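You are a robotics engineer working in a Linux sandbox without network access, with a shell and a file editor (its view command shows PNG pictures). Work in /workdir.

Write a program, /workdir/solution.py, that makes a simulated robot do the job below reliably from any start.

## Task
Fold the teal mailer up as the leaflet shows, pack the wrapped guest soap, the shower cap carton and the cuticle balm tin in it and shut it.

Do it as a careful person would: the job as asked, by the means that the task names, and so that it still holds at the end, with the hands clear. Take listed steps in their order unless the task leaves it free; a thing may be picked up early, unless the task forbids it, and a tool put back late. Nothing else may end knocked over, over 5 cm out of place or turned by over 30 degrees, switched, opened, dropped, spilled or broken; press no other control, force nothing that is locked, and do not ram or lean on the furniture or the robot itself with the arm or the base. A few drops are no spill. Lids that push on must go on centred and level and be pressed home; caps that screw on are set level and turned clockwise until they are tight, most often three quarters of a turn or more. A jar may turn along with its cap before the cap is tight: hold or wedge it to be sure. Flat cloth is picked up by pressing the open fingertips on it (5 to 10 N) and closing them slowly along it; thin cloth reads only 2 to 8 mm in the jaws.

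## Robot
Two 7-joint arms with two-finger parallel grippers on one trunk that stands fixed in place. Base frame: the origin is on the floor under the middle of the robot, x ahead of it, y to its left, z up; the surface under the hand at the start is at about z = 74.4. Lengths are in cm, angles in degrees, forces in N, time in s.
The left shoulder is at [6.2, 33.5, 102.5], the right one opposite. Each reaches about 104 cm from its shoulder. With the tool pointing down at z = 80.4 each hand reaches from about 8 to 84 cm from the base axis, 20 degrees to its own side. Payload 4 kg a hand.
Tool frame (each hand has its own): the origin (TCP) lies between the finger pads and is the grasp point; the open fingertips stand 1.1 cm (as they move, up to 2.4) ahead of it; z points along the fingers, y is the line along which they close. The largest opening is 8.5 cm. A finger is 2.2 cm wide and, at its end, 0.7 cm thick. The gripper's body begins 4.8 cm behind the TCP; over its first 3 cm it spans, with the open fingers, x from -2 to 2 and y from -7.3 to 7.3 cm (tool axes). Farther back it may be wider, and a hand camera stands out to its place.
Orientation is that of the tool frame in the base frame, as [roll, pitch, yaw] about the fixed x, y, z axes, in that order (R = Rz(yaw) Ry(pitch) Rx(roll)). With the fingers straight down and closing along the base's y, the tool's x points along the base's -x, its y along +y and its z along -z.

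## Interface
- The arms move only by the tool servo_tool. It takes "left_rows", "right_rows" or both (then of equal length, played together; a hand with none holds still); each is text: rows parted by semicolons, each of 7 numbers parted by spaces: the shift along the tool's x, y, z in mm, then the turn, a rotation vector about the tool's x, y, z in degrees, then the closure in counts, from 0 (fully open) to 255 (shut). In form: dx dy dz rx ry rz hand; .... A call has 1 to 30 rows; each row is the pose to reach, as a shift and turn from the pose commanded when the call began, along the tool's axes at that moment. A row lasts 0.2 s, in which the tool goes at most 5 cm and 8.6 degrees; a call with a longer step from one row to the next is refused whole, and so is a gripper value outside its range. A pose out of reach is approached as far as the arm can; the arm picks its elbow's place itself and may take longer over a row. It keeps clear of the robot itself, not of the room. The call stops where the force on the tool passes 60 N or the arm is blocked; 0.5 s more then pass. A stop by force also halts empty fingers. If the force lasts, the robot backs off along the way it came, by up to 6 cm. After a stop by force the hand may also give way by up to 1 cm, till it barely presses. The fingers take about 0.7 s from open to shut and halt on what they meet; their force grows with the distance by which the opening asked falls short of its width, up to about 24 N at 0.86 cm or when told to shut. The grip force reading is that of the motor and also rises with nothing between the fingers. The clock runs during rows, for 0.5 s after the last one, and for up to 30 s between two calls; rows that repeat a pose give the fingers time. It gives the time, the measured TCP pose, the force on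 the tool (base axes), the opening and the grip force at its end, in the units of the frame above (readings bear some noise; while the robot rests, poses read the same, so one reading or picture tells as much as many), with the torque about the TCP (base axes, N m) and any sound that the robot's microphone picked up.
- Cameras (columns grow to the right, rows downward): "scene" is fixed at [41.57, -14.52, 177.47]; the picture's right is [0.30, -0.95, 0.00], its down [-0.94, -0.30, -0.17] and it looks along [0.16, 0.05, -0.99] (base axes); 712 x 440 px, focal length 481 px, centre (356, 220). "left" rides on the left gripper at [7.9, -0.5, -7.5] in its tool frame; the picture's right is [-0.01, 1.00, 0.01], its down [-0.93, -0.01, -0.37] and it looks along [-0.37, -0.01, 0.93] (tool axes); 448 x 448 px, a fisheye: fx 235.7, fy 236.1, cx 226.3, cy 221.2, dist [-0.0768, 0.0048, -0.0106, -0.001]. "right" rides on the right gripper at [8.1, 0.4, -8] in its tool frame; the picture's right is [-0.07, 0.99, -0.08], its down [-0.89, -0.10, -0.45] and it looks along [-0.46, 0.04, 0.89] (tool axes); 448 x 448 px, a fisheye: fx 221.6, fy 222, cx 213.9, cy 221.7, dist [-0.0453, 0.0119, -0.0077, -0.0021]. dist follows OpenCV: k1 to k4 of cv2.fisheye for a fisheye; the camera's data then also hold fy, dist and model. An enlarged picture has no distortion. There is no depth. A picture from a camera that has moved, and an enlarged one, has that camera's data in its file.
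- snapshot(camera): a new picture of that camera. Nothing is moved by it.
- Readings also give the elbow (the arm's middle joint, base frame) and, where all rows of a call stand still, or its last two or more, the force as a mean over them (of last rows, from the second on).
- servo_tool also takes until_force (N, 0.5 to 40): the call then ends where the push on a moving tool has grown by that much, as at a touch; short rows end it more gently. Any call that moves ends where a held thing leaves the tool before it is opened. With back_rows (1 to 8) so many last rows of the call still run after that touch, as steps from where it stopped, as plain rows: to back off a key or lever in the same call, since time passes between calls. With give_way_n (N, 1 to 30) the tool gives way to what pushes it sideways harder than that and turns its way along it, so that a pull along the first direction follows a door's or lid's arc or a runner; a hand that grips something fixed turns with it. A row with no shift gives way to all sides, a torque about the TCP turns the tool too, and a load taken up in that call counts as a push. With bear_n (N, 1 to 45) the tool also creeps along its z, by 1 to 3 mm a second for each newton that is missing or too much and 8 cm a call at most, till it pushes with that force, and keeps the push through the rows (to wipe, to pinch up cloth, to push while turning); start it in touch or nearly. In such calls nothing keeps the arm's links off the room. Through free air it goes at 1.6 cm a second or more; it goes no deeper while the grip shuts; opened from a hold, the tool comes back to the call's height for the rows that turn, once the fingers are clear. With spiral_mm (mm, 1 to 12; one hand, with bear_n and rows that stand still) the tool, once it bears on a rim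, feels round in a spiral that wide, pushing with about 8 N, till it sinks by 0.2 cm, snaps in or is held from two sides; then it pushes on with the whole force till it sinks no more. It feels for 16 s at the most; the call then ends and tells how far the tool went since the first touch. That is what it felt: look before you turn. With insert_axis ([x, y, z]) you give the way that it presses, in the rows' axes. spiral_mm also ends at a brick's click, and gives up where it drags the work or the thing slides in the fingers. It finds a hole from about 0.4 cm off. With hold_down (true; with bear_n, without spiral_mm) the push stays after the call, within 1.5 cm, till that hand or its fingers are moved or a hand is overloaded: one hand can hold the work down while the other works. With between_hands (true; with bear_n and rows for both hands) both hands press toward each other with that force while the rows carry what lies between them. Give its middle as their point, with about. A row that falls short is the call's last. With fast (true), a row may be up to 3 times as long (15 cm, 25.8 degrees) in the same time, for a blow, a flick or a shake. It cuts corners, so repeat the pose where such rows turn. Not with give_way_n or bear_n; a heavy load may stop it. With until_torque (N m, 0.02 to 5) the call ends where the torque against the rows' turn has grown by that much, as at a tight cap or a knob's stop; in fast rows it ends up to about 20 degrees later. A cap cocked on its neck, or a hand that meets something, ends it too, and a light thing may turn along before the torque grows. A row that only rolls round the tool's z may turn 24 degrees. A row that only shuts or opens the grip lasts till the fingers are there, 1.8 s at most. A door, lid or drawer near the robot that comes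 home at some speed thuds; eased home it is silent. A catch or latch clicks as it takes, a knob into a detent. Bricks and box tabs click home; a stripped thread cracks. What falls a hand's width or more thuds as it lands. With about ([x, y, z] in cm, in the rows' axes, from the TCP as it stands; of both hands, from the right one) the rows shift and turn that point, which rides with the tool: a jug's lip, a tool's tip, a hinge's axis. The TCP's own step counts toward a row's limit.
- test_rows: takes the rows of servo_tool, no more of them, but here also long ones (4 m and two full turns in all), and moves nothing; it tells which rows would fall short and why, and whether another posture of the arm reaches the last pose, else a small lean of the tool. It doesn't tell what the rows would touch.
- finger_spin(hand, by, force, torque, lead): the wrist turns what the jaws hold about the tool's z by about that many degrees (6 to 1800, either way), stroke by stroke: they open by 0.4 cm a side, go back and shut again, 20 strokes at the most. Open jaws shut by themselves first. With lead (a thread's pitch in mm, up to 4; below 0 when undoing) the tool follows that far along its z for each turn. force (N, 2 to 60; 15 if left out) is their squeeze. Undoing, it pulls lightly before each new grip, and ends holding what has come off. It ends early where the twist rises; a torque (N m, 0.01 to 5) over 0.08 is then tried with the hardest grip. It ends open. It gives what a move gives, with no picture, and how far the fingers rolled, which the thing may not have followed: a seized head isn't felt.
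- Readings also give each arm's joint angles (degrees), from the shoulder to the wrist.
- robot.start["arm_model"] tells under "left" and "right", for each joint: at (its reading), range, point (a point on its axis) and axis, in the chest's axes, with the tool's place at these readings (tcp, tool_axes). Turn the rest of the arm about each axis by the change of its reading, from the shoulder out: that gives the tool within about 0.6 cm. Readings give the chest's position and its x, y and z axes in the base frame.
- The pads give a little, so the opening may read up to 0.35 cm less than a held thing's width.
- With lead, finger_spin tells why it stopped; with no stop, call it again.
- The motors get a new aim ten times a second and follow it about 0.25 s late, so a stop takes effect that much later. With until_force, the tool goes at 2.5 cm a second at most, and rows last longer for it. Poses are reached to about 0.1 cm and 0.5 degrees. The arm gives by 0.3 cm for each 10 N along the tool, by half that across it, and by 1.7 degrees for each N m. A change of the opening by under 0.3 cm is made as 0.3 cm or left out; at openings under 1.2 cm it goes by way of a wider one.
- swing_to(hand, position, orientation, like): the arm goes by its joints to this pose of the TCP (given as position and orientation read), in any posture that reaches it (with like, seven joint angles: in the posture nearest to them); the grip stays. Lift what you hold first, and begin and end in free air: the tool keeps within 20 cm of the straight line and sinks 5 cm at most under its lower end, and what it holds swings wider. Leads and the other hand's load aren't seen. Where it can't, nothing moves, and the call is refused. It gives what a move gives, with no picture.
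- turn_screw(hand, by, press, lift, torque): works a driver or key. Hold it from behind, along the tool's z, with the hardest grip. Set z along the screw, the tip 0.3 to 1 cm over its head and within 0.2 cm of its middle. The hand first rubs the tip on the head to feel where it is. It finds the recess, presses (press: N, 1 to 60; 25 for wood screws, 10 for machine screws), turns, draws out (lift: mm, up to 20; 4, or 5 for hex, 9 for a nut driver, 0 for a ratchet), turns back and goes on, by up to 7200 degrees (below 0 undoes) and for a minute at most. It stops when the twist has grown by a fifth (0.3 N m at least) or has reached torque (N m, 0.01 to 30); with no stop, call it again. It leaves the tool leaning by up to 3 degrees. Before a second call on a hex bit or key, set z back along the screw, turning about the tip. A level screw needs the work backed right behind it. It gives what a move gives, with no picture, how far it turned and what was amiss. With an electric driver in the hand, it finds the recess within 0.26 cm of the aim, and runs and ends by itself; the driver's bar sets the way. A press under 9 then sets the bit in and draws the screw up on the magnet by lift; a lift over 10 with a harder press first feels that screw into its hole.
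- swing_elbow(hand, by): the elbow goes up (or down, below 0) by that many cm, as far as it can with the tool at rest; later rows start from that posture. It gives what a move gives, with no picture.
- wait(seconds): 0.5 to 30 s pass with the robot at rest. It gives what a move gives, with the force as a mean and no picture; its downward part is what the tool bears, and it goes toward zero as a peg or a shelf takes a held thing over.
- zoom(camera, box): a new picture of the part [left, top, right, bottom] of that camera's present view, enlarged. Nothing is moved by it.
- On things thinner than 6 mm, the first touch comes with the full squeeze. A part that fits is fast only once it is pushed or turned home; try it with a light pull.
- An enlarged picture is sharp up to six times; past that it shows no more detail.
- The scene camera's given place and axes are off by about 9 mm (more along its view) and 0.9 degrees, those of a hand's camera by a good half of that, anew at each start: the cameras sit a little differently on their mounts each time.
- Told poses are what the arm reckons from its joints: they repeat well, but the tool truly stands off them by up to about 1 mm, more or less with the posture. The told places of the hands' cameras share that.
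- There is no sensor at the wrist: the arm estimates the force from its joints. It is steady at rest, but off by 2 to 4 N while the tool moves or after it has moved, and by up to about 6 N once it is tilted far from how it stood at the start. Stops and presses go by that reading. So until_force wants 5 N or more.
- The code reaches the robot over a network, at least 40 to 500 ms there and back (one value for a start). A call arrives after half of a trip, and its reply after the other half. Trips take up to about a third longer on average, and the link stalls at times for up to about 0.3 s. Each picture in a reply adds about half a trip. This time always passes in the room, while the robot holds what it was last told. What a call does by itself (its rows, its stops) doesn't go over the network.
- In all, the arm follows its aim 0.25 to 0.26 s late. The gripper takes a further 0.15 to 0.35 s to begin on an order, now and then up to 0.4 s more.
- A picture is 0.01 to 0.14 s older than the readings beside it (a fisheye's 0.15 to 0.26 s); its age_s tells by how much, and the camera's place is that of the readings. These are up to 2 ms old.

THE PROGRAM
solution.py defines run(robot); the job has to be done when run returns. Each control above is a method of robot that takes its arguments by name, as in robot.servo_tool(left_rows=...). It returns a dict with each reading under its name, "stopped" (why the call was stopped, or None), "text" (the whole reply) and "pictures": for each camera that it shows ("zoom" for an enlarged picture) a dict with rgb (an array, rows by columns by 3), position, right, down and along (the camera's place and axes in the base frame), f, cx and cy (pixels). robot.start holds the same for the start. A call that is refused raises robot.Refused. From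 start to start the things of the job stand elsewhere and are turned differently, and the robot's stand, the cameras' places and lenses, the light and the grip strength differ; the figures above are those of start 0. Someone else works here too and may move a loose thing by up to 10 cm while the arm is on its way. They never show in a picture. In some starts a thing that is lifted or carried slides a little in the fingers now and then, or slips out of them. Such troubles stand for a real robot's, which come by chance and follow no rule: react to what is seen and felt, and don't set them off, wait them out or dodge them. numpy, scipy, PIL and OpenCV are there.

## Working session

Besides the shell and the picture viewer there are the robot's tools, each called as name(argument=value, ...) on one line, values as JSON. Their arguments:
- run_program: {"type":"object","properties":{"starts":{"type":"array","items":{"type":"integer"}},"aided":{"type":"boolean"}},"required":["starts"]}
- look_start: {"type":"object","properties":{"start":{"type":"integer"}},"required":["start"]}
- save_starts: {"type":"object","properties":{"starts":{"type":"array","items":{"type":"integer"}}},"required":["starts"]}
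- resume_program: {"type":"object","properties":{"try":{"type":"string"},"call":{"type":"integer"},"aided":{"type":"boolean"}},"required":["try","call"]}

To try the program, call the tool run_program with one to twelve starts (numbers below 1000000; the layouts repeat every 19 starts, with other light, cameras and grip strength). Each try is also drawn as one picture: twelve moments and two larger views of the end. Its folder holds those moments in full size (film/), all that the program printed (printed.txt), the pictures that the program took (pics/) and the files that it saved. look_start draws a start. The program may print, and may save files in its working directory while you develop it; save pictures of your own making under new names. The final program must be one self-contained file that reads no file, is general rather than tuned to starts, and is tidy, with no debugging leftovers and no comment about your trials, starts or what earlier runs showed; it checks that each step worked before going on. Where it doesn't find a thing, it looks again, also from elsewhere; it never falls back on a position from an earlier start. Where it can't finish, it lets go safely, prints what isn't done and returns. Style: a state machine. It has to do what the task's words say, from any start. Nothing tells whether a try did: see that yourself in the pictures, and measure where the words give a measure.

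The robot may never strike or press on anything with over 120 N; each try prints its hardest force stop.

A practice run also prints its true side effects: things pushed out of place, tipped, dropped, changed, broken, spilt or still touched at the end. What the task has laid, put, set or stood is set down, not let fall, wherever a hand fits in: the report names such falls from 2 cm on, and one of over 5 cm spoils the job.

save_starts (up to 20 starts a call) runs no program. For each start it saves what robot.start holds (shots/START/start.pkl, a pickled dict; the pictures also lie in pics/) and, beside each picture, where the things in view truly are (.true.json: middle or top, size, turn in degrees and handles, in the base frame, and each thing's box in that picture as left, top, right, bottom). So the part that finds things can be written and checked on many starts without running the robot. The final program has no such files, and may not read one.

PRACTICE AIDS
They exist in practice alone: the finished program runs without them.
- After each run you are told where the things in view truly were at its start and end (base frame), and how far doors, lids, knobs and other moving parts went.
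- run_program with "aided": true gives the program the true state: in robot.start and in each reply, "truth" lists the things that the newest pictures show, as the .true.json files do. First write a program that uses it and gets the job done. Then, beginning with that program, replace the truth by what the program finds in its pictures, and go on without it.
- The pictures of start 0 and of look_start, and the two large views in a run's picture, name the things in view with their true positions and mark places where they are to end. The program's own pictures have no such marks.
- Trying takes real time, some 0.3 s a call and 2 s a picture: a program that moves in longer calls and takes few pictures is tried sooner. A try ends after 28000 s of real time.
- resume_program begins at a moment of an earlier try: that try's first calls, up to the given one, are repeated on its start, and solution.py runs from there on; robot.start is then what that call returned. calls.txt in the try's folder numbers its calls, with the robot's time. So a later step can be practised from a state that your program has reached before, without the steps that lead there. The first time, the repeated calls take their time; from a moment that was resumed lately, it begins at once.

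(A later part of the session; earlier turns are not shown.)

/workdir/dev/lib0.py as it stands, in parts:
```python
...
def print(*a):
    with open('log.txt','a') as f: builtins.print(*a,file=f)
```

run_program(starts=[2,3,8,5,0,10], aided=true)

```text
start 2: the program ran to its end; ended at 947 s after 544 calls; force stops 0; side effects: none; picture: runs/042_start2/film.png
truly, at the start (base frame, cm): teal mailer middle [68.5, -1.9, 73.1], turned 133.0 degrees; wrapped guest soap middle [53.3, -34.7, 73.8], turned 179.0 degrees; teal mailer inside top [68.2, -2.2, 73.2], turned 133.0 degrees; shower cap carton middle [60.3, 30.6, 73.8], turned 62.0 degrees; cuticle balm tin middle [80.7, -24.3, 73.8], turned 155.0 degrees; teal mailer right inner wall middle [55.8, 11.8, 73.1], turned to 0.0 degrees (shut 90.0, open 0.0); teal mailer right wall top middle [57.9, 9.6, 73.1], turned to 0.0 degrees (shut 90.0, open 0.0); teal mailer right outer wall middle [60.0, 7.3, 73.1], turned to -0.0 degrees (shut 90.0, open 0.0); teal mailer tuck flap middle [50.1, -18.9, 73.1], turned to -0.0 degrees (shut 90.0, open 0.0); teal mailer right back ear middle [54.4, 1.1, 73.1], turned to 0.0 degrees (shut 90.0, open 0.0); teal mailer right front ear middle [66.6, 12.4, 73.1], turned to -0.0 degrees (shut 90.0, open 0.0); teal mailer lid middle [56.1, -13.4, 73.1], turned to -0.0 degrees (shut 90.0, open 0.0); teal mailer left lid wing middle [63.4, -21.5, 73.1], turned to 0.0 degrees (shut 90.0, open 0.0); teal mailer right lid wing middle [48.5, -5.5, 73.1], turned to 0.0 degrees (shut 90.0, open 0.0); teal mailer back wall middle [62.2, -7.7, 73.1], turned to -0.0 degrees (shut 90.0, open 0.0); teal mailer front wall middle [74.7, 3.8, 73.1], turned to 0.0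 degrees (shut 90.0, open 0.0)
truly, at the end (base frame, cm): teal mailer middle [57.8, -0.1, 73.1], turned -89.0 degrees; wrapped guest soap middle [56.7, -6.2, 74.0], turned -3.0 degrees; teal mailer inside top [58.2, -0.1, 73.2], turned -89.0 degrees; shower cap carton middle [56.7, 6.1, 74.0], turned -173.0 degrees; teal mailer right wall top middle [57.9, -9.5, 78.9], turned to 88.2 degrees (shut 90.0, open 0.0); teal mailer left wall top middle [57.6, 9.3, 78.9], turned to 87.7 degrees (shut 90.0, open 0.0); teal mailer right lid wing middle [57.7, -8.9, 76.7], turned to 88.2 degrees (shut 90.0, open 0.0); teal mailer right outer wall middle [57.9, -9.7, 76.0], turned to 89.6 degrees (shut 90.0, open 0.0); teal mailer left lid wing middle [57.5, 8.7, 76.7], turned to 88.9 degrees (shut 90.0, open 0.0); teal mailer right inner wall middle [57.9, -9.2, 76.1], turned to 91.8 degrees (shut 90.0, open 0.0); teal mailer left outer wall middle [57.6, 9.5, 76.0], turned to 89.5 degrees (shut 90.0, open 0.0); teal mailer left inner wall middle [57.6, 9.0, 76.1], turned to 91.6 degrees (shut 90.0, open 0.0); teal mailer lid middle [57.7, -0.1, 78.8], turned to 89.4 degrees (shut 90.0, open 0.0); teal mailer tuck flap middle [52.3, -0.2, 76.2], turned to 90.2 degrees (shut 90.0, open 0.0); teal mailer front wall middle [52.1, -0.2, 76.0], turned to 89.1 degrees (shut 90.0, open 0.0); teal mailer back wall middle [63.3, 0.0, 76.0], turned to 91.3 degrees (shut 90.0, open 0.0)
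truly, parts that move: teal mailer right inner wall turns from 90 (shut) to 0 (open) degrees: 0 at the start, 0 to 96.4 on the way, 91.8 at the end; teal mailer right wall top turns from 90 (shut) to 0 (open) degrees: 0 at the start, -0.1 to 102 on the way, 88.2 at the end; teal mailer right outer wall turns from 90 (shut) to 0 (open) degrees: -0 at the start, -0.7 to 89.8 on the way, 89.6 at the end; teal mailer tuck flap turns from 90 (shut) to 0 (open) degrees: -0 at the start, -0.5 to 112.7 on the way, 90.2 at the end; teal mailer right back ear turns from 90 (shut) to 0 (open) degrees: 0 at the start, 0 to 172 on the way, 89.5 at the end; teal mailer right front ear turns from 90 (shut) to 0 (open) degrees: -0 at the start, -0 to 172 on the way, 89.5 at the end; teal mailer lid turns from 90 (shut) to 0 (open) degrees: -0 at the start, -2.4 to 89.4 on the way, 89.4 at the end; teal mailer left lid wing turns from 90 (shut) to 0 (open) degrees: 0 at the start, -0.6 to 97.7 on the way, 88.9 at the end
roll_side_in: the inner wall's tabs have not clicked home
pack: what the hand held has slipped out
The mailer is folded, packed and shut.

start 3: the program ran to its end; ended at 784 s after 391 calls; force stops 0; side effects: none; picture: runs/042_start3/film.png
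truly, at the start (base frame, cm): teal mailer middle [48.8, -3.0, 75.0], turned -126.0 degrees; wrapped guest soap middle [53.7, -35.9, 75.7], turned 97.0 degrees; teal mailer inside top [49.1, -3.2, 75.1], turned -126.0 degrees; shower cap carton middle [58.2, 28.8, 75.7], turned -92.0 degrees; cuticle balm tin middle [63.2, -33.4, 75.7], turned -25.0 degrees; teal mailer left front ear middle [49.0, 11.5, 75.0], turned to -0.0 degrees (shut 90.0, open 0.0); teal mailer right lid wing middle [56.1, -21.9, 75.0], turned to 0.0 degrees (shut 90.0, open 0.0); teal mailer front wall middle [41.9, 2.0, 75.0], turned to 0.0 degrees (shut 90.0, open 0.0); teal mailer left outer wall middle [56.1, 7.1, 75.0], turned to -0.0 degrees (shut 90.0, open 0.0); teal mailer left wall top middle [58.0, 9.6, 75.0], turned to 0.0 degrees (shut 90.0, open 0.0); teal mailer right back ear middle [48.5, -17.4, 75.0], turned to 0.0 degrees (shut 90.0, open 0.0); teal mailer left inner wall middle [59.8, 12.1, 75.0], turned to 0.0 degrees (shut 90.0, open 0.0); teal mailer right inner wall middle [37.7, -18.1, 75.0], turned to 0.0 degrees (shut 90.0, open 0.0); teal mailer right wall top middle [39.5, -15.6, 75.0], turned to 0.0 degrees (shut 90.0, open 0.0); teal mailer left back ear middle [62.5, 1.6, 75.0], turned to 0.0 degrees (shut 90.0, open 0.0); teal mailer right front ear middle [35.1, -7.6, 75.0], turned to -0.0 degrees (shut 90.0, open 0.0)
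truly, at the end (base frame, cm): teal mailer inside top [58.6, -0.1, 75.1], turned -90.0 degrees; teal mailer right wall top middle [58.2, -9.5, 80.8], turned to 87.5 degrees (shut 90.0, open 0.0); teal mailer left wall top middle [58.1, 9.2, 80.8], turned to 87.7 degrees (shut 90.0, open 0.0); teal mailer right outer wall middle [58.2, -9.7, 77.9], turned to 89.6 degrees (shut 90.0, open 0.0); teal mailer right lid wing middle [58.1, -9.0, 78.4], turned to 88.2 degrees (shut 90.0, open 0.0); teal mailer right inner wall middle [58.2, -9.3, 77.9], turned to 92.5 degrees (shut 90.0, open 0.0); teal mailer left outer wall middle [58.1, 9.5, 77.9], turned to 89.5 degrees (shut 90.0, open 0.0); teal mailer left lid wing middle [58.0, 8.6, 78.4], turned to 89.0 degrees (shut 90.0, open 0.0); teal mailer left inner wall middle [58.1, 8.9, 77.9], turned to 91.6 degrees (shut 90.0, open 0.0); teal mailer lid middle [58.2, -0.1, 80.6], turned to 91.0 degrees (shut 90.0, open 0.0); teal mailer front wall middle [52.5, -0.2, 77.8], turned to 89.2 degrees (shut 90.0, open 0.0); teal mailer back wall middle [63.7, -0.1, 77.9], turned to 91.2 degrees (shut 90.0, open 0.0)
truly, parts that move: teal mailer left front ear turns from 90 (shut) to 0 (open) degrees: -0 at the start, -0 to 172 on the way, 89.5 at the end; teal mailer right lid wing turns from 90 (shut) to 0 (open) degrees: 0 at the start, -0.6 to 96.1 on the way, 88.2 at the end; teal mailer front wall turns from 90 (shut) to 0 (open) degrees: 0 at the start, -49.1 to 133.8 on the way, 89.2 at the end; teal mailer left outer wall turns from 90 (shut) to 0 (open) degrees: -0 at the start, -0.7 to 90.3 on the way, 89.5 at the end; teal mailer left wall top turns from 90 (shut) to 0 (open) degrees: 0 at the start, 0 to 101.1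 on the way, 87.7 at the end; teal mailer right back ear turns from 90 (shut) to 0 (open) degrees: 0 at the start, 0 to 172 on the way, 89.5 at the end; teal mailer left inner wall turns from 90 (shut) to 0 (open) degrees: 0 at the start, 0 to 107.5 on the way, 91.6 at the end; teal mailer right inner wall turns from 90 (shut) to 0 (open) degrees: 0 at the start, 0 to 97 on the way, 92.5 at the end
The mailer is folded, packed and shut.

start 8: the program ran to its end; ended at 478 s after 254 calls; force stops 1, the hardest at 78 N; side effects: none; picture: runs/042_start8/film.png
truly, at the start (base frame, cm): teal mailer middle [37.1, -28.1, 74.2], turned -84.0 degrees; wrapped guest soap middle [39.7, -50.3, 75.1], turned 2.0 degrees; teal mailer inside top [37.5, -28.1, 74.3], turned -84.0 degrees; shower cap carton middle [53.0, -44.3, 74.9], turned -80.0 degrees; cuticle balm tin middle [44.0, -3.6, 74.9], turned 104.0 degrees; teal mailer right inner wall middle [39.0, -46.7, 74.2], turned to -0.0 degrees (shut 90.0, open 0.0); teal mailer right wall top middle [38.7, -43.7, 74.2], turned to -0.0 degrees (shut 90.0, open 0.0); teal mailer right outer wall middle [38.4, -40.6, 74.2], turned to -0.0 degrees (shut 90.0, open 0.0); teal mailer right front ear middle [30.0, -40.7, 74.2], turned to -0.0 degrees (shut 90.0, open 0.0); teal mailer left back ear middle [44.2, -15.5, 74.2], turned to 0.0 degrees (shut 90.0, open 0.0); teal mailer left inner wall middle [35.2, -9.5, 74.2], turned to 0.0 degrees (shut 90.0, open 0.0); teal mailer left wall top middle [35.5, -12.6, 74.2], turned to 0.0 degrees (shut 90.0, open 0.0); teal mailer left lid wing middle [53.0, -15.5, 74.2], turned to 0.0 degrees (shut 90.0, open 0.0); teal mailer right back ear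 middle [46.6, -39.0, 74.2], turned to 0.0 degrees (shut 90.0, open 0.0); teal mailer left outer wall middle [35.8, -15.7, 74.2], turned to -0.0 degrees (shut 90.0, open 0.0); teal mailer back wall middle [45.6, -27.3, 74.2], turned to -0.0 degrees (shut 90.0, open 0.0)
truly, at the end (base frame, cm): teal mailer middle [37.7, -10.0, 80.0], turned -121.0 degrees; wrapped guest soap middle [27.7, -55.0, 74.9], turned 3.0 degrees; teal mailer inside top [37.9, -10.1, 79.6], turned -121.0 degrees; shower cap carton middle [48.2, -55.3, 74.9], turned -79.0 degrees; cuticle balm tin middle [37.6, -55.4, 74.9], turned 105.0 degrees; teal mailer right front ear middle [33.4, -18.8, 87.3], turned to 87.5 degrees (shut 90.0, open 0.0); teal mailer right inner wall middle [36.3, -22.7, 81.3], turned to 71.2 degrees (shut 90.0, open 0.0); teal mailer right wall top middle [33.8, -24.0, 80.7], turned to 37.7 degrees (shut 90.0, open 0.0); teal mailer front wall middle [36.2, -9.5, 88.1], turned to 24.8 degrees (shut 90.0, open 0.0); teal mailer right outer wall middle [33.2, -21.0, 80.1], turned to 42.0 degrees (shut 90.0, open 0.0); teal mailer right lid wing middle [43.5, -26.0, 74.3], turned to 1.6 degrees (shut 90.0, open 0.0); teal mailer right back ear middle [36.8, -20.3, 76.7], turned to 87.8 degrees (shut 90.0, open 0.0); teal mailer tuck flap middle [55.9, -20.8, 74.8], turned to 0.7 degrees (shut 90.0, open 0.0); teal mailer lid middle [49.0, -16.6, 74.7], turned to 1.1 degrees (shut 90.0, open 0.0); teal mailer left inner wall middle [42.7, 7.2, 79.2], turned to 4.7 degrees (shut 90.0, open 0.0); teal mailer left front ear middle [43.5, -1.8, 88.2], turned to 64.7 degrees (shut 90.0, open 0.0)
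truly, parts that move: teal mailer right inner wall turns from 90 (shut) to 0 (open) degrees: -0 at the start, -0 to 124.7 on the way, 71.2 at the end; teal mailer right wall top turns from 90 (shut) to 0 (open) degrees: -0 at the start, -0 to 67.7 on the way, 37.7 at the end; teal mailer right outer wall turns from 90 (shut) to 0 (open) degrees: -0 at the start, -0.7 to 90.4 on the way, 42 at the end; teal mailer right front ear turns from 90 (shut) to 0 (open) degrees: -0 at the start, -0 to 172 on the way, 87.5 at the end; teal mailer left back ear turns from 90 (shut) to 0 (open) degrees: 0 at the start, 0 to 172 on the way, 76.8 at the end; teal mailer left inner wall turns from 90 (shut) to 0 (open) degrees: 0 at the start, 0 to 4.7 on the way, 4.7 at the end; teal mailer left wall top turns from 90 (shut) to 0 (open) degrees: 0 at the start, 0 to 8.2 on the way, 8.1 at the end; teal mailer left lid wing turns from 90 (shut) to 0 (open) degrees: 0 at the start, 0 to 3.8 on the way, 0.7 at the end
roll_side_in: the inner wall's tabs have not clicked home
roll_side_in: an arm was stopped: stopped in row 14 (right hand): the force on the tool passed its limit at 78 N (the readings are from after the stop); the commanded pose is now the measured one
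roll_side_in: the inner wall's tabs have not clicked home
roll_side_in: the inner wall's tabs have not clicked home
Not done: folding the mailer up, packing the wrapped guest soap, packing the shower cap carton, packing the cuticle balm tin, shutting the mailer.

start 5: the program ran to its end; ended at 499 s after 276 calls; force stops 0; side effects: none; picture: runs/042_start5/film.png
truly, at the start (base frame, cm): teal mailer middle [61.3, -22.9, 75.1], turned -35.0 degrees; wrapped guest soap middle [53.7, -47.9, 75.8], turned -69.0 degrees; teal mailer inside top [61.5, -22.6, 75.2], turned -35.0 degrees; shower cap carton middle [60.9, 14.2, 75.8], turned 152.0 degrees; cuticle balm tin middle [70.8, -43.8, 75.9], turned -10.0 degrees; teal mailer left inner wall middle [45.9, -12.3, 75.1], turned to 0.0 degrees (shut 90.0, open 0.0); teal mailer left wall top middle [48.4, -14.1, 75.1], turned to 0.0 degrees (shut 90.0, open 0.0); teal mailer left outer wall middle [51.0, -15.8, 75.1], turned to -0.0 degrees (shut 90.0, open 0.0); teal mailer left back ear middle [56.3, -9.4, 75.1], turned to 0.0 degrees (shut 90.0, open 0.0); teal mailer left front ear middle [46.8, -23.1, 75.1], turned to -0.0 degrees (shut 90.0, open 0.0); teal mailer left lid wing middle [62.0, -2.7, 75.1], turned to 0.0 degrees (shut 90.0, open 0.0); teal mailer front wall middle [56.5, -29.9, 75.1], turned to 0.0 degrees (shut 90.0, open 0.0); teal mailer back wall middle [66.1, -15.9, 75.1], turned to -0.0 degrees (shut 90.0, open 0.0); teal mailer right front ear middle [66.3, -36.5, 75.1], turned to -0.0 degrees (shut 90.0, open 0.0); teal mailer lid middle [70.9, -9.0, 75.1], turned to -0.0 degrees (shut 90.0, open 0.0); teal mailer right outer wall middle [71.6, -30.0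, 75.1], turned to -0.0 degrees (shut 90.0, open 0.0)
truly, at the end (base frame, cm): teal mailer middle [53.7, -3.1, 75.1], turned -95.0 degrees; wrapped guest soap middle [53.7, -47.9, 75.8], turned -69.0 degrees; teal mailer inside top [54.1, -3.2, 75.2], turned -95.0 degrees; shower cap carton middle [65.3, 29.0, 75.8], turned 151.0 degrees; cuticle balm tin middle [68.3, -49.8, 75.9], turned -10.0 degrees; teal mailer right inner wall middle [52.2, -19.7, 79.4], turned to 42.1 degrees (shut 90.0, open 0.0); teal mailer right wall top middle [52.3, -18.5, 76.7], turned to 12.7 degrees (shut 90.0, open 0.0); teal mailer right front ear middle [45.6, -11.9, 78.4], turned to 87.7 degrees (shut 90.0, open 0.0); teal mailer left inner wall middle [55.3, 15.5, 75.2], turned to 1.1 degrees (shut 90.0, open 0.0); teal mailer right outer wall middle [52.5, -15.5, 75.8], turned to 14.7 degrees (shut 90.0, open 0.0); teal mailer right back ear middle [58.8, -13.1, 78.7], turned to 87.2 degrees (shut 90.0, open 0.0); teal mailer right lid wing middle [66.8, -15.3, 82.7], turned to 0.2 degrees (shut 90.0, open 0.0); teal mailer left front ear middle [47.3, 7.8, 78.2], turned to 66.9 degrees (shut 90.0, open 0.0); teal mailer left wall top middle [55.1, 12.4, 75.1], turned to 1.7 degrees (shut 90.0, open 0.0); teal mailer left outer wall middle [54.8, 9.3, 75.1], turned to -0.1 degrees (shut 90.0, open 0.0); teal mailer left back ear middle [60.6, 6.4, 78.7], turned to 71.3 degrees (shut 90.0, open 0.0)
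truly, parts that move: teal mailer left inner wall turns from 90 (shut) to 0 (open) degrees: 0 at the start, -0.1 to 3.3 on the way, 1.1 at the end; teal mailer left wall top turns from 90 (shut) to 0 (open) degrees: 0 at the start, 0 to 4.1 on the way, 1.7 at the end; teal mailer left outer wall turns from 90 (shut) to 0 (open) degrees: -0 at the start, -19.4 to 19.4 on the way, -0.1 at the end; teal mailer left back ear turns from 90 (shut) to 0 (open) degrees: 0 at the start, 0 to 172 on the way, 71.3 at the end; teal mailer left front ear turns from 90 (shut) to 0 (open) degrees: -0 at the start, -0 to 172 on the way, 66.9 at the end; teal mailer left lid wing turns from 90 (shut) to 0 (open) degrees: 0 at the start, 0 to 3.8 on the way, 1.2 at the end; teal mailer front wall turns from 90 (shut) to 0 (open) degrees: 0 at the start, -50.9 to 133.8 on the way, 22.4 at the end; teal mailer back wall turns from 90 (shut) to 0 (open) degrees: -0 at the start, -0.2 to 86.2 on the way, 42 at the end
roll_side_in: the inner wall's tabs have not clicked home
roll_side_in: the inner wall's tabs have not clicked home
roll_side_in: the inner wall's tabs have not clicked home
roll_side_in: the inner wall's tabs have not clicked home
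Not done: folding the mailer up, packing the wrapped guest soap, packing the shower cap carton, packing the cuticle balm tin, shutting the mailer.

start 0: the program ran to its end; ended at 656 s after 305 calls; force stops 0; side effects: none; picture: runs/042_start0/film.png
truly, at the start (base frame, cm): teal mailer middle [50.8, -11.2, 74.5], turned -49.0 degrees; wrapped guest soap middle [58.1, -38.7, 75.2], turned 179.0 degrees; teal mailer inside top [51.2, -11.0, 74.6], turned -49.0 degrees; shower cap carton middle [45.4, -46.1, 75.2], turned 33.0 degrees; cuticle balm tin middle [72.4, 17.0, 75.2], turned -150.0 degrees; teal mailer left lid wing middle [56.7, 8.2, 74.5], turned to 0.0 degrees (shut 90.0, open 0.0); teal mailer left back ear middle [49.5, 3.2, 74.5], turned to 0.0 degrees (shut 90.0, open 0.0); teal mailer lid middle [63.7, -0.2, 74.5], turned to -0.0 degrees (shut 90.0, open 0.0); teal mailer back wall middle [57.3, -5.7, 74.5], turned to -0.0 degrees (shut 90.0, open 0.0); teal mailer left outer wall middle [42.7, -1.7, 74.5], turned to -0.0 degrees (shut 90.0, open 0.0); teal mailer left wall top middle [40.7, 0.6, 74.5], turned to -0.0 degrees (shut 90.0, open 0.0); teal mailer right front ear middle [52.2, -25.6, 74.5], turned to -0.0 degrees (shut 90.0, open 0.0); teal mailer left inner wall middle [38.7, 3.0, 74.5], turned to -0.0 degrees (shut 90.0, open 0.0); teal mailer tuck flap middle [69.8, 5.0, 74.5], turned to -0.0 degrees (shut 90.0, open 0.0); teal mailer right inner wall middle [63.0, -25.4, 74.5], turned to 0.0 degrees (shut 90.0, open 0.0); teal mailer right wall top middle [61.0, -23.1, 74.5], turned to 0.0 degrees (shut 90.0, open 0.0)
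truly, at the end (base frame, cm): teal mailer middle [53.6, 7.4, 74.5], turned -96.0 degrees; wrapped guest soap middle [63.2, -43.0, 75.2], turned 179.0 degrees; teal mailer inside top [54.0, 7.3, 74.6], turned -96.0 degrees; shower cap carton middle [45.4, -46.1, 75.2], turned 33.0 degrees; cuticle balm tin middle [72.4, 17.0, 75.2], turned -150.0 degrees; teal mailer left front ear middle [47.9, 17.4, 78.0], turned to 90.0 degrees (shut 90.0, open 0.0); teal mailer left inner wall middle [55.6, 25.9, 75.5], turned to 1.1 degrees (shut 90.0, open 0.0); teal mailer left wall top middle [55.3, 22.9, 75.1], turned to 1.0 degrees (shut 90.0, open 0.0); teal mailer left lid wing middle [66.0, 17.0, 84.4], turned to 0.6 degrees (shut 90.0, open 0.0); teal mailer left outer wall middle [54.9, 19.8, 74.7], turned to 5.7 degrees (shut 90.0, open 0.0); teal mailer left back ear middle [59.4, 16.0, 78.1], turned to 92.9 degrees (shut 90.0, open 0.0); teal mailer right inner wall middle [52.0, -7.8, 78.5], turned to 89.7 degrees (shut 90.0, open 0.0); teal mailer front wall middle [45.6, 8.2, 75.9], turned to 30.4 degrees (shut 90.0, open 0.0); teal mailer lid middle [64.8, 6.2, 84.2], turned to 0.3 degrees (shut 90.0, open 0.0); teal mailer tuck flap middle [68.7, 5.7, 91.3], turned to 0.1 degrees (shut 90.0, open 0.0); teal mailer right wall top middle [51.9, -8.1, 75.7], turned to -1.8 degrees (shut 90.0, open 0.0)
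truly, parts that move: teal mailer left lid wing turns from 90 (shut) to 0 (open) degrees: 0 at the start, 0 to 4.2 on the way, 0.6 at the end; teal mailer left back ear turns from 90 (shut) to 0 (open) degrees: 0 at the start, 0 to 172 on the way, 92.9 at the end; teal mailer lid turns from 90 (shut) to 0 (open) degrees: -0 at the start, -0.1 to 0.9 on the way, 0.3 at the end; teal mailer back wall turns from 90 (shut) to 0 (open) degrees: -0 at the start, -0.1 to 85.2 on the way, 59.9 at the end; teal mailer left outer wall turns from 90 (shut) to 0 (open) degrees: -0 at the start, -0.6 to 19.7 on the way, 5.7 at the end; teal mailer left wall top turns from 90 (shut) to 0 (open) degrees: -0 at the start, -0 to 1.1 on the way, 1 at the end; teal mailer right front ear turns from 90 (shut) to 0 (open) degrees: -0 at the start, -0 to 172 on the way, 89.6 at the end; teal mailer left inner wall turns from 90 (shut) to 0 (open) degrees: -0 at the start, -0 to 1.1 on the way, 1.1 at the end
make_room: the shower cap carton is not to be found from close by
make_room: the shower cap carton is not to be found from close by
make_room: the shower cap carton is not to be found from close by
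roll_side_in: the inner wall's tabs have not clicked home
roll_side_in: the inner wall's tabs have not clicked home
roll_side_in: the inner wall's tabs have not clicked home
roll_side_in: the inner wall's tabs have not clicked home
Not done: folding the mailer up, packing the wrapped guest soap, packing the shower cap carton, packing the cuticle balm tin, shutting the mailer.

start 10: the program ran to its end; ended at 539 s after 259 calls; force stops 0; side effects: none; picture: runs/042_start10/film.png
truly, at the start (base frame, cm): teal mailer middle [53.0, -24.0, 74.2], turned -118.0 degrees; wrapped guest soap middle [53.0, -57.9, 74.9], turned -144.0 degrees; teal mailer inside top [53.4, -24.2, 74.3], turned -118.0 degrees; shower cap carton middle [67.5, -48.5, 74.9], turned -130.0 degrees; cuticle balm tin middle [62.0, 13.7, 74.9], turned 164.0 degrees; teal mailer right back ear middle [54.8, -38.4, 74.2], turned to 0.0 degrees (shut 90.0, open 0.0); teal mailer right lid wing middle [62.9, -41.7, 74.2], turned to 0.0 degrees (shut 90.0, open 0.0); teal mailer right inner wall middle [44.2, -40.5, 74.2], turned to 0.0 degrees (shut 90.0, open 0.0); teal mailer right wall top middle [45.7, -37.8, 74.2], turned to 0.0 degrees (shut 90.0, open 0.0); teal mailer right outer wall middle [47.1, -35.0, 74.2], turned to 0.0 degrees (shut 90.0, open 0.0); teal mailer lid middle [67.9, -32.0, 74.2], turned to -0.0 degrees (shut 90.0, open 0.0); teal mailer back wall middle [60.6, -28.0, 74.2], turned to -0.0 degrees (shut 90.0, open 0.0); teal mailer right front ear middle [40.1, -30.5, 74.2], turned to -0.0 degrees (shut 90.0, open 0.0); teal mailer tuck flap middle [75.1, -35.8, 74.2], turned to -0.0 degrees (shut 90.0, open 0.0); teal mailer left front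 ear middle [51.3, -9.7, 74.2], turned to -0.0 degrees (shut 90.0, open 0.0); teal mailer front wall middle [45.6, -20.0, 74.2], turned to 0.0 degrees (shut 90.0, open 0.0)
truly, at the end (base frame, cm): teal mailer middle [58.9, 0.6, 74.2], turned -84.0 degrees; wrapped guest soap middle [53.0, -57.9, 74.9], turned -144.0 degrees; teal mailer inside top [59.3, 0.7, 74.3], turned -84.0 degrees; shower cap carton middle [66.9, -53.9, 74.9], turned -132.0 degrees; cuticle balm tin middle [66.5, 28.5, 74.9], turned 163.0 degrees; teal mailer right inner wall middle [60.6, -14.3, 80.9], turned to 26.4 degrees (shut 90.0, open 0.0); teal mailer left inner wall middle [56.8, 19.2, 74.7], turned to 3.4 degrees (shut 90.0, open 0.0); teal mailer left front ear middle [50.4, 10.1, 77.3], turned to 65.3 degrees (shut 90.0, open 0.0); teal mailer left wall top middle [57.1, 16.1, 74.2], turned to 6.1 degrees (shut 90.0, open 0.0); teal mailer right wall top middle [60.5, -13.6, 77.9], turned to 15.0 degrees (shut 90.0, open 0.0); teal mailer right front ear middle [52.7, -9.5, 77.5], turned to 88.9 degrees (shut 90.0, open 0.0); teal mailer left outer wall middle [57.5, 13.0, 74.2], turned to -0.0 degrees (shut 90.0, open 0.0); teal mailer right outer wall middle [60.2, -11.2, 75.9], turned to 37.3 degrees (shut 90.0, open 0.0); teal mailer left back ear middle [65.0, 10.6, 77.5], turned to 92.7 degrees (shut 90.0, open 0.0); teal mailer left lid wing middle [73.7, 13.3, 78.6], turned to 1.0 degrees (shut 90.0, open 0.0); teal mailer right back ear middle [67.1, -7.9, 77.5], turned to 88.1 degrees (shut 90.0, open 0.0)
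truly, parts that move: teal mailer right back ear turns from 90 (shut) to 0 (open) degrees: 0 at the start, -2 to 172 on the way, 88.1 at the end; teal mailer right lid wing turns from 90 (shut) to 0 (open) degrees: 0 at the start, 0 to 0.3 on the way, 0.3 at the end; teal mailer right inner wall turns from 90 (shut) to 0 (open) degrees: 0 at the start, 0 to 125.9 on the way, 26.4 at the end; teal mailer right wall top turns from 90 (shut) to 0 (open) degrees: 0 at the start, -0.1 to 67.5 on the way, 15 at the end; teal mailer right outer wall turns from 90 (shut) to 0 (open) degrees: 0 at the start, -0.7 to 90.4 on the way, 37.3 at the end; teal mailer lid turns from 90 (shut) to 0 (open) degrees: -0 at the start, -0.9 to 1.3 on the way, -0.4 at the end; teal mailer back wall turns from 90 (shut) to 0 (open) degrees: -0 at the start, -0.1 to 139.2 on the way, 22.6 at the end; teal mailer right front ear turns from 90 (shut) to 0 (open) degrees: -0 at the start, -0 to 172 on the way, 88.9 at the end
roll_side_in: the inner wall's tabs have not clicked home
roll_side_in: the inner wall's tabs have not clicked home
roll_side_in: the inner wall's tabs have not clicked home
roll_side_in: the inner wall's tabs have not clicked home
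Not done: folding the mailer up, packing the wrapped guest soap, packing the shower cap carton, packing the cuticle balm tin, shutting the mailer.
```

```bash
cd /workdir; for s in 8 10 5 0; do echo "#### $s"; sed -n '/== bend_side_up/,/SETBACK/p' runs/042_start$s/log.txt | grep -vE "^(==|upright|stroked|side|SETB)" | sed -E 's/ (lbe|llw|rlw|l|lwt|liw)=-?[0-9]+//g; s/ t=[0-9]+//' | cut -c1-190; done
```

```text
#### 8
under #178 |l[-5.5 -6.7 4.8] F[-2 1 -1] w0.19 |r[17.2 -0.5 6.3] F[0 2 0] w0.00 |M[-0.5 0. 3.5] 0 20 fw=70 lfe=85 low=19 rbe=88 rfe=88 riw=2 row=4 rwt=2
raised #179 |l[-4.2 -6.7 3.1] F[1 0 0] w0.19 |r[10.2 -0.5 9.3] F[1 1 0] w0.00 |M[0.1 0. 0.2] 0 0 fw=70 lfe=85 low=6 rbe=88 rfe=89 riw=5 row=88 rwt=6
fit #186 r=516 [50.9 0.5 74. ] -89.3 match 0.75 right outer=40 |M[0.7 0.1 0.2] -0.7 bw=44 fw=90 lfe=85 low=6 rbe=88 rfe=88 row=40
held #195 |l[7.9 2.2 5.9] F[2 2 6] w8.50 |r[-4.2 -5.8 3.3] F[-1 2 1] w0.19 |M[-0.7 -0.2 0.2] 0 0 bw=82 fw=91 lfe=83 low=6 rbe=88 rfe=88 row=40
raised #201 |l[-7.9 2.2 5.8] F[-2 4 5] w8.50 |r[10.2 -0.6 9.4] F[1 1 2] w0.00 |M[ 0.6 -0.2 0.2] 0 0 bw=81 lfe=82 low=1 rbe=90 rfe=90 riw=5 row=90 rwt=6
  ! stopped in row 30 (right hand): the held thing left the tool; the commanded pose is now the measured one
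rolled #203 |l[-8. 2.2 5.6] F[-1 3 4] w8.50 |r[ 8.9 -0.5 3.4] F[ 3 -1 2] w1.89 |M[ 0.1 -0.6 0.2] 1 0 bw=82 fw=91 lfe=86 low=3 rbe=92 rfe=90 riw=91 row=90 rwt=67
closed #204 |l[-7.9 2.1 5.6] F[-1 3 3] w8.50 |r[9.5 0. 2.4] F[3 1 1] w0.67 |M[ 0.1 -0.6 0.2] 1 0 bw=82 fw=91 lfe=86 low=3 rbe=90 rfe=90 riw=112 row=90 rwt=68
  ! stopped in row 6 (right hand): the held thing left the tool; the commanded pose is now the measured one
pressed #212 |l[-8. 2.2 5.7] F[-1 2 3] w8.50 |r[ 9.4 -0. 5. ] F[ 5 -1 -1] w0.80 |M[ 0.3 -0.8 2.5] 2 8 bw=82 lfe=68 low=6 rbe=90 rfe=90 riw=115 row=90 rwt=65
#### 10
under #176 |l[-5.6 -6.6 4.8] F[ 0 2 -2] w0.20 |r[17.2 -0.7 6.3] F[-1 -1 -2] w0.00 |M[-0.3 0. 3.6] -0 20 bw=45 fw=70 lfe=89 low=18 rbe=88 rfe=89 riw=2 row=4 rwt=2
raised #177 |l[-4.2 -6.6 3.2] F[ 0 1 -1] w0.20 |r[10.1 -0.7 9.3] F[ 0 -1 0] w0.00 |M[0.4 0. 0.2] -0 0 fw=69 lfe=89 low=6 rbe=90 rfe=90 riw=5 row=90 rwt=6
fit #184 r=522 [54.2 0. 74. ] -89.6 match 0.73 right outer=42 |M[ 0.4 -0.2 0.2] -0.4 bw=46 fw=90 lfe=89 low=5 rbe=89 rfe=89 row=41
held #191 |l[8.3 2. 6.1] F[1 2 6] w8.50 |r[-4.1 -5.8 3.4] F[0 0 0] w0.20 |M[-0.3 -0.3 0.2] -0 0 bw=82 fw=91 lfe=85 low=5 rbe=89 rfe=89 row=41 rwt=1
raised #197 |l[-8.2 2. 6. ] F[-1 3 5] w8.50 |r[10.1 -0.7 9.3] F[ 0 -1 -2] w0.00 |M[ 0.3 -0.4 0.2] -0 0 lfe=85 low=4 rbe=90 rfe=90 riw=4 row=90 rwt=5
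rolled #198 |l[-8.3 2. 5.9] F[-2 2 3] w8.50 |r[ 8.9 -0.5 3.6] F[2 0 3] w1.60 |M[ 0. -0.5 0.2] 1 0 lfe=88 low=3 rbe=90 rfe=90 riw=94 row=90 rwt=68
closed #199 |l[-8.3 2. 5.9] F[-2 1 3] w8.50 |r[ 9.3 -0.2 2.4] F[2 0 0] w0.65 |M[ 0. -0.6 0.2] 1 0 bw=83 lfe=88 low=3 rbe=90 rfe=90 riw=114 row=90 rwt=66
pressed #206 |l[-8.2 1.9 5.9] F[-1 1 1] w8.50 |r[ 9.3 -0.1 5.1] F[0 0 0] w0.68 |M[ 0.1 -0.7 2.3] 1 5 bw=82 lfe=55 low=5 rbe=90 rfe=90 riw=117 row=90 rwt=63
#### 5
under #192 |l[-5.6 -6.5 4.8] F[ 2 1 -1] w0.19 |r[17.2 -0.5 6.2] F[ 2 -3 -2] w0.00 |M[-0.9 0.2 3.4] -0 20 fw=70 lfe=87 low=19 rbe=88 rfe=88 riw=1 row=2 rwt=1
raised #193 |l[-4.2 -6.5 3.1] F[ 0 -1 -2] w0.19 |r[10.1 -0.5 9.3] F[ 1 -4 -1] w0.00 |M[-0.2 0.2 0.2] 1 0 fw=70 lfe=87 low=6 rbe=88 rfe=88 riw=5 row=86 rwt=6
fit #200 r=485 [53.1 0.3 74.9] -89.9 match 0.70 right outer=40 |M[ 0.2 -0.2 0.2] -0.1 bw=45 fw=90 lfe=87 low=6 rbe=88 rfe=88 row=39
held #206 |l[8.3 2. 6.4] F[-1 2 10] w8.50 |r[-4.2 -5.5 3.3] F[-2 -2 -1] w0.19 |M[-0.3 0.1 0.2] -0 0 fw=91 lfe=88 low=6 rbe=88 rfe=88 row=39 rwt=1
raised #212 |l[-8.3 2. 6.3] F[2 3 8] w8.50 |r[10.1 -0.5 9.3] F[ 3 -2 -2] w0.00 |M[0.3 0. 0.2] -1 0 lfe=87 low=5 rbe=90 rfe=90 riw=4 row=90 rwt=4
rolled #213 |l[-8.4 2. 6.3] F[0 1 7] w8.50 |r[ 8.9 -0.3 3.8] F[3 0 4] w1.83 |M[ 0.2 -0.1 0.2] -1 0 lfe=88 low=4 rbe=90 rfe=90 riw=76 row=90 rwt=80
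closed #214 |l[-8.4 2. 6.3] F[0 1 7] w8.50 |r[9.5 0. 2.5] F[ 2 -2 3] w0.65 |M[ 0.1 -0.1 0.2] -1 0 lfe=88 low=4 rbe=90 rfe=90 riw=108 row=90 rwt=72
  ! stopped in row 5 (right hand): the held thing left the tool; the commanded pose is now the measured one
pressed #222 |l[-8.3 2. 6.3] F[2 0 8] w8.50 |r[8.7 0.3 6. ] F[-5 -1 14] w0.00 |M[ 0.2 -0.1 0.2] -1 0 lfe=86 low=4 rbe=89 rfe=89 riw=81 row=87 rwt=63
#### 0
under #223 |l[-5.6 -6.5 4.9] F[ 0 -1 4] w0.20 |r[17.2 -0.5 6.2] F[ 1 -2 1] w0.00 |M[-1.4 0.2 3.4] 1 20 fw=69 lfe=90 low=20 rbe=89 rfe=90
raised #224 |l[-4.2 -6.6 3.1] F[-1 0 1] w0.20 |r[10.2 -0.5 9.2] F[ 0 -1 0] w0.00 |M[-0.9 0.2 0.2] 1 0 fw=69 lfe=90 low=7 rbe=89 rfe=90 riw=5 row=82 rwt=6
fit #231 r=604 [51.3 1.1 74.3] -90.0 match 0.70 right outer=38 |M[ 0.4 -0.1 0.2] -0.0 bw=48 fw=90 lfe=90 low=6 rbe=89 rfe=90 row=37
held #237 |l[8.3 1.9 6.4] F[ 1 1 11] w8.50 |r[-4.2 -5.7 3.4] F[1 1 1] w0.20 |M[-0.3 -0.1 0.2] -0 0 fw=91 lfe=90 low=6 rbe=89 rfe=90 row=37 rwt=1
raised #243 |l[-8.3 2. 6.3] F[1 1 8] w8.50 |r[10.1 -0.6 9.3] F[ 0 -1 1] w0.00 |M[ 0.3 -0.1 0.2] -0 0 lfe=89 low=6 rbe=90 rfe=90 riw=4 row=90 rwt=5
rolled #244 |l[-8.4 1.9 6.3] F[-2 1 10] w8.50 |r[ 8.9 -0.5 3.7] F[0 0 4] w2.00 |M[0.2 0. 0.2] -0 0 fw=91 lfe=90 low=6 rbe=90 rfe=91 riw=50 row=90 rwt=102
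closed #245 |l[-8.3 1.9 6.3] F[-1 0 8] w8.50 |r[ 9.4 -0.1 2.5] F[ 1 -2 1] w1.48 |M[0.3 0. 0.2] -0 0 fw=91 lfe=88 low=6 rbe=90 rfe=90 riw=80 row=90 rwt=88
pressed #252 |l[-8.3 1.9 6.3] F[-2 0 9] w8.50 |r[9.5 0.1 5.2] F[2 0 2] w0.93 |M[ 0.3 -0.4 0.2] -1 0 lfe=89 low=6 rbe=90 rfe=90 riw=81 row=90 rwt=86
```

```bash
cd /workdir; cat > dev/SD <<'E'
#!/usr/bin/env python3
"""SD logs : compact view of the side rolling"""
import sys,re
for f in sys.argv[1:]:
    print('##',f.split('/')[1]); 
    for l in open(f):
        t=l.split()[0]
        if 'heard' in l: print('   ',l.strip())
        if l.startswith('== roll'): print('--')
        if t in('rolled','closed','stroked','pressed','side','seated'):
            H=re.findall(r'\|([lr])\[([^\]]*)\] F\[([^\]]*)\] w([0-9.]*)',l); 
            if t=='rolled': h=min(H,key=lambda x:abs(float(x[1].split()[0])-9))[0]
            x=[x for x in H if x[0]==h][0]; a=dict(re.findall(r'(\w+)=(-?\d+)',l))
            print(t,*x,l[l.index('|M'):].split(']')[0]+']',*[a.get(h+k,'?') for k in('ow','wt','iw')],sep=' ')
E
chmod +x dev/SD; dev/SD runs/042_start[23]/log.txt; dev/SD runs/042_start{8,10,5,0}/log.txt | awk '/##/{n=0;print} /stroked/&&n++<1'; dev/MS | cut -c1-130 | head -70
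```

```text
## 042_start2
--
rolled l  8.8 -0.4 3.5 2 0 2 1.92 |M[ 0.3 -0.1 0.1] 90 103 51
closed l 9.2 0. 2.5 -2 -1 3 1.32 |M[0.3 0. 0.1] 90 83 87
stroked l 9.2 0.1 2.3  1 -7 26 1.32 |M[0.3 0. 0.1] 90 81 90
pressed l 9.1 0. 6.5  3 -7 27 0.00 |M[ 0.5 -0.2 0.1] 53 49 68
side l 22. -3. 11. -2 0 0 0.00 |M[ 0.5 -0.3 0.1] ? 52 49
--
rolled l  9. -0.4 3.3 2 0 0 1.73 |M[ 0.3 -0.2 0.1] 90 84 77
closed l 9.5 0.1 2.4  2 -2 -1 0.68 |M[ 0.3 -0.2 0.1] 90 73 108
stroked l 9.5 0.2 1.3 -1 0 6 0.68 |M[ 0.2 -0.2 0.1] 90 81 100
    ! heard: click, click
pressed l 9.3 0. 6.5  0 -2 8 0.00 |M[ 0.3 -0.3 0.1] 90 88 92
side l 22. -2.9 11.  -2 -1 -1 0.00 |M[ 0.3 -0.3 0.1] ? 88 ?
--
rolled r  8.9 -0.5 3.4 0 0 1 1.84 |M[-0.1 -0.2 0.1] 90 102 57
closed r  9.3 -0. 2.5 3 0 2 0.68 |M[-0.1 -0.3 0.1] 90 84 96
    ! heard: click, click
stroked r 9.3 0. 1.1 3 0 5 0.65 |M[-0.1 -0.3 0.1] 90 88 92
pressed r  9.3 -0. 6.9 4 0 0 0.00 |M[-0.1 -0.4 0.1] 90 88 92
side r 22. -3. 11.  1 -1 2 0.00 |M[-0.1 -0.4 0.1] ? 88 92
pressed r  2.4 -2.9 6.8 0 0 2 5.88 |M[0.2 0.9 0.1] ? 88 ?
## 042_start3
--
rolled l  8.9 -0.5 3.3  2 -1 -3 1.84 |M[0.2 0. 0.1] 90 101 57
closed l  9.6 -0. 2.4  2 -1 1 0.64 |M[0.3 0. 0.1] 90 73 108
stroked l 9.6 0.2 1.6  3 0 11 0.64 |M[0.3 0. 0.1] 90 82 98
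    ! heard: click, click
pressed l 9.3 0. 6.4  1 -1 1 0.00 |M[0.3 0. 0.1] 90 88 92
side l 21.9 -3. 11.   2 0 -2 0.00 |M[0.3 0. 0.1] ? 88 ?
--
rolled r  9. -0.5 3.4 1 0 3 1.80 |M[ 0.1 -0.4 0.1] 90 102 56
closed r 9.4 0. 2.5 2 0 4 0.68 |M[ 0.1 -0.4 0.1] 90 83 97
    ! heard: click, click
stroked r 9.4 0.1 1.1 3 0 6 0.68 |M[ 0. -0.4 0.1] 90 88 93
pressed r  9.3 -0. 6.9  0 -1 2 0.00 |M[ 0.1 -0.5 0.1] 90 88 93
side r 22. -3.1 10.9  1 2 -1 0.00 |M[ 0.1 -0.5 0.1] ? ? 93
pressed r  2.6 -2.9 6.6 2 2 4 6.16 |M[0.1 1.2 0.1] ? 88 ?
## 042_start8
stroked r 9.4 0.2 1.3 4 0 6 0.67 |M[ 0. -0.6 0.2] 90 67 113
## 042_start10
stroked r  9.3 -0.1 2.3  5 -5 24 0.65 |M[ 0. -0.6 0.2] 90 67 113
## 042_start5
stroked r 9.5 0.2 1.4 2 0 8 0.65 |M[ 0.1 -0.1 0.2] 90 72 108
## 042_start0
stroked r  9.3 -0. 2.4  2 -9 32 1.48 |M[0.3 0. 0.1] 90 87 81
## 1.txt 3 aside 1 slides
back up  WARN {'l:j4': 142.2}
fit  WARN {'r:swing': 'dev11 sink10 [ 46  16  67 105 -33  68  -5]'}
shut llw=88 low=91 lwt=89 l=95 rbe=89 rfe=90 riw=92 rlw=88 row=90 rwt=89 tf=84 wra[ 3.5 -0.4 1.1] -6 sho[-6.5 -0.2 1.1] -5 cut[-1.
## 2.txt 3 aside 3 slides
  item cuticle [ 80.8 -24.4] -42 score 0.31 err [ 0.1 -0.1] -17  >>  WARN {'r:leaflet?': 0.3}
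gripped 12.5  WARN {'r:leaflet?': 0.3}
shut llw=88 low=91 lwt=89 l=95 rbe=89 rfe=90 riw=92 rlw=88 row=90 rwt=89 tf=84 wra[ 4.1 -0.4 1.1] -3 sho[-6.4 -0.4 1.1] -5 cut[-1.
## 3.txt 2 aside 1 slides
seen T [48.8 -3.  74.9] 0.9134615384615384 {'left': 3.013203113114393e-11, 'right': 0.0}  >>  WARN {'r:swing': 'dev10 sink10 [  48
shut llw=88 low=91 lwt=89 l=95 rbe=89 rfe=90 riw=92 rlw=88 row=90 rwt=89 tf=84 wra[ 4. -0.4 1.1] -3 sho[-6.6 -0.6 1.1] -5 cut[-0.9
## 7.txt 2 aside 1 slides
  item wrapped [ 75.6 -42.2] 136 score 0.37 err [0.  0.2] 1  >>  WARN {'r:leaflet?': 7.7}
  item wrapped [ 75.6 -42.2] 136 score 0.35 err [0.  0.2] 1  >>  WARN {'r:leaflet?': 7.5}
gripped 22.2  WARN {'r:leaflet?': 4.7}
fit  WARN {'r:leaflet?': 4.3}
shut llw=88 low=91 lwt=89 l=87 rbe=89 rfe=90 riw=92 rlw=88 row=90 rwt=89 tf=88 wra[3.5 0. 1. ] -1 sho[-6.5 0.2 1.1] -9 cut[-1.2 -0
## 8.txt 6 aside 1 slides
over  WARN {'l:beam': 1.8}
up  WARN {'l:beam': 1.4}
free  WARN {'l:beam': 2.2}
back up  WARN {'l:j4': 142.1}
shut llw=88 low=91 lwt=89 l=95 rbe=89 rfe=90 riw=92 rlw=88 row=90 rwt=89 tf=84 wra[3.7 0. 1.1] -3 sho[-6.4 -0. 1.1] -7 cut[-1.3 -0
shut_lid: the lid has not stayed shut
SETBACK the lid has not stayed shut |M[ 0.1 -0. 0.1] 0 0 bw=86 fw=84 lbe=89 lfe=89 liw=92 llw=87 low=90 lwt=89 l=95 rbe=89 rfe=90 
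shut llw=88 low=91 lwt=89 l=95 rbe=89 rfe=89 riw=92 rlw=87 row=90 rwt=89 tf=84 wra[ 3.7 -0.9 1.1] -3 sho[-6.4 -1. 1.1] -7 cut[-1.3
## 9.txt 2 aside 1 slides
fit  WARN {'l:swing': 'dev11 sink10 [ 46  17  67 105 -34  69  -4]'}
shut llw=88 low=91 lwt=89 l=95 rbe=89 rfe=90 riw=92 rlw=88 row=90 rwt=89 tf=84 wra[ 3.9 -0.3 1.1] 2 sho[-6.5 -0.2 1.1] -9 cut[-1.1
## 10.txt 2 aside 1 slides
shut llw=88 low=91 lwt=89 l=95 rbe=89 rfe=90 riw=92 rlw=88 row=90 rwt=89 tf=84 wra[ 3.2 -0.1 1.1] -4 sho[-6.1 0.5 1.1] -7 cut[-1.7
## 11.txt 3 aside 2 slides
back over  WARN {'r:j4': 142.0}
back up  WARN {'r:j4': 142.2}
fit  WARN {'l:swing': 'dev11 sink10 [ 46  17  68 105 -34  68  -4]'}
shut llw=88 low=91 lwt=89 l=95 rbe=89 rfe=90 riw=92 rlw=88 row=90 rwt=89 tf=84 wra[ 3.4 -0. 1.1] -1 sho[-6.2 -0.2 1.1] -5 cut[-1.3
shut_lid: the lid has not stayed shut
SETBACK the lid has not stayed shut |M[-0.1 -0. 0.1] 0 0 bw=86 fw=84 lbe=89 lfe=89 liw=92 llw=87 low=90 lwt=89 l=95 rbe=89 rfe=90 
shut llw=88 low=91 lwt=89 l=95 rbe=89 rfe=89 riw=92 rlw=87 row=90 rwt=89 tf=84 wra[ 3.3 -0.9 1.1] -1 sho[-6.4 -1.1 1.1] -5 cut[-1.
## 13.txt 3 aside 2 slides
back over  WARN {'r:j4': 142.0}
back up  WARN {'r:j4': 142.2}
fit  WARN {'l:swing': 'dev11 sink10 [ 46  16  66 105 -33  68  -5]'}
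shut llw=88 low=91 lwt=89 l=95 rbe=89 rfe=90 riw=92 rlw=88 row=90 rwt=89 tf=84 wra[3.7 0. 1.1] -3 sho[-6.6 -0.3 1.1] -7 cut[-1.4 -
## 14.txt 5 aside 2 slides
  item wrapped [ 70.2 -31.2] 22 score 0.39 err [ 0.1 -0.1] -0  >>  WARN {'r:leaflet?': 4.5}
  item wrapped [ 70.2 -31. ] 22 score 0.39 err [0.1 0.1] -0  >>  WARN {'r:leaflet?': 5.8}
gripped 5.5  WARN {'r:leaflet?': 5.1}
== make_room  WARN {'r:leaflet?': 4.7}
over  WARN {'l:beam': 1.6}
up  WARN {'l:beam': 2.3}
back over  WARN {'l:j4': 142.1}
back up  WARN {'l:j4': 142.2}
shut llw=88 low=91 lwt=89 l=95 rbe=89 rfe=90 riw=92 rlw=88 row=90 rwt=89 tf=84 wra[ 3.8 -0.2 1.1] -3 sho[-6.4 -0.2 1.1] -9 cut[-1.
## 16.txt 2 aside 1 slides
gripped 17.3  WARN {'l:leaflet?': 0.4}
SETBACK the inner wall's tabs have not clicked home |M[6. 0. 0.1] 1 0 bw=84 fw=89 lbe=89 lfe=88 low=23 rbe=89 rfe=89 riw=92 row=90
SETBACK the inner wall's tabs have not clicked home |M[ 3.2 -0. 3.5] 2 21 bw=84 fw=89 lbe=89 lfe=88 liw=2 low=10 lwt=20 rbe=89 rfe
SETBACK the inner wall's tabs have not clicked home |M[ 4.4 -0. 0.8] 1 4 bw=84 fw=89 lbe=89 lfe=88 liw=2 low=43 lwt=20 rbe=89 rfe=
SETBACK the inner wall has caught on something |M[4.8 0. 0.2] 1 0 bw=84 fw=89 lbe=89 lfe=89 liw=4 low=81 lwt=23 rbe=89 rfe=89 riw=
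Not done: folding the mailer up, packing the wrapped guest soap, packing the shower cap carton, packing the cuticle balm tin, shut
## 18.txt 2 aside 1 slides
seen T [ 60.6 -19.2  74.3] 0.9876543209876543 {'left': 3.013203129531315e-11, 'right': 0.0}  >>  WARN {'r:swing': 'dev10 sink10 [ 
shut llw=88 low=91 lwt=89 l=95 rbe=89 rfe=90 riw=92 rlw=88 row=90 rwt=89 tf=84 wra[ 4.2 -0.3 1.1] 2 sho[-6.5 -0.2 1.1] -10 cut[-1.
```

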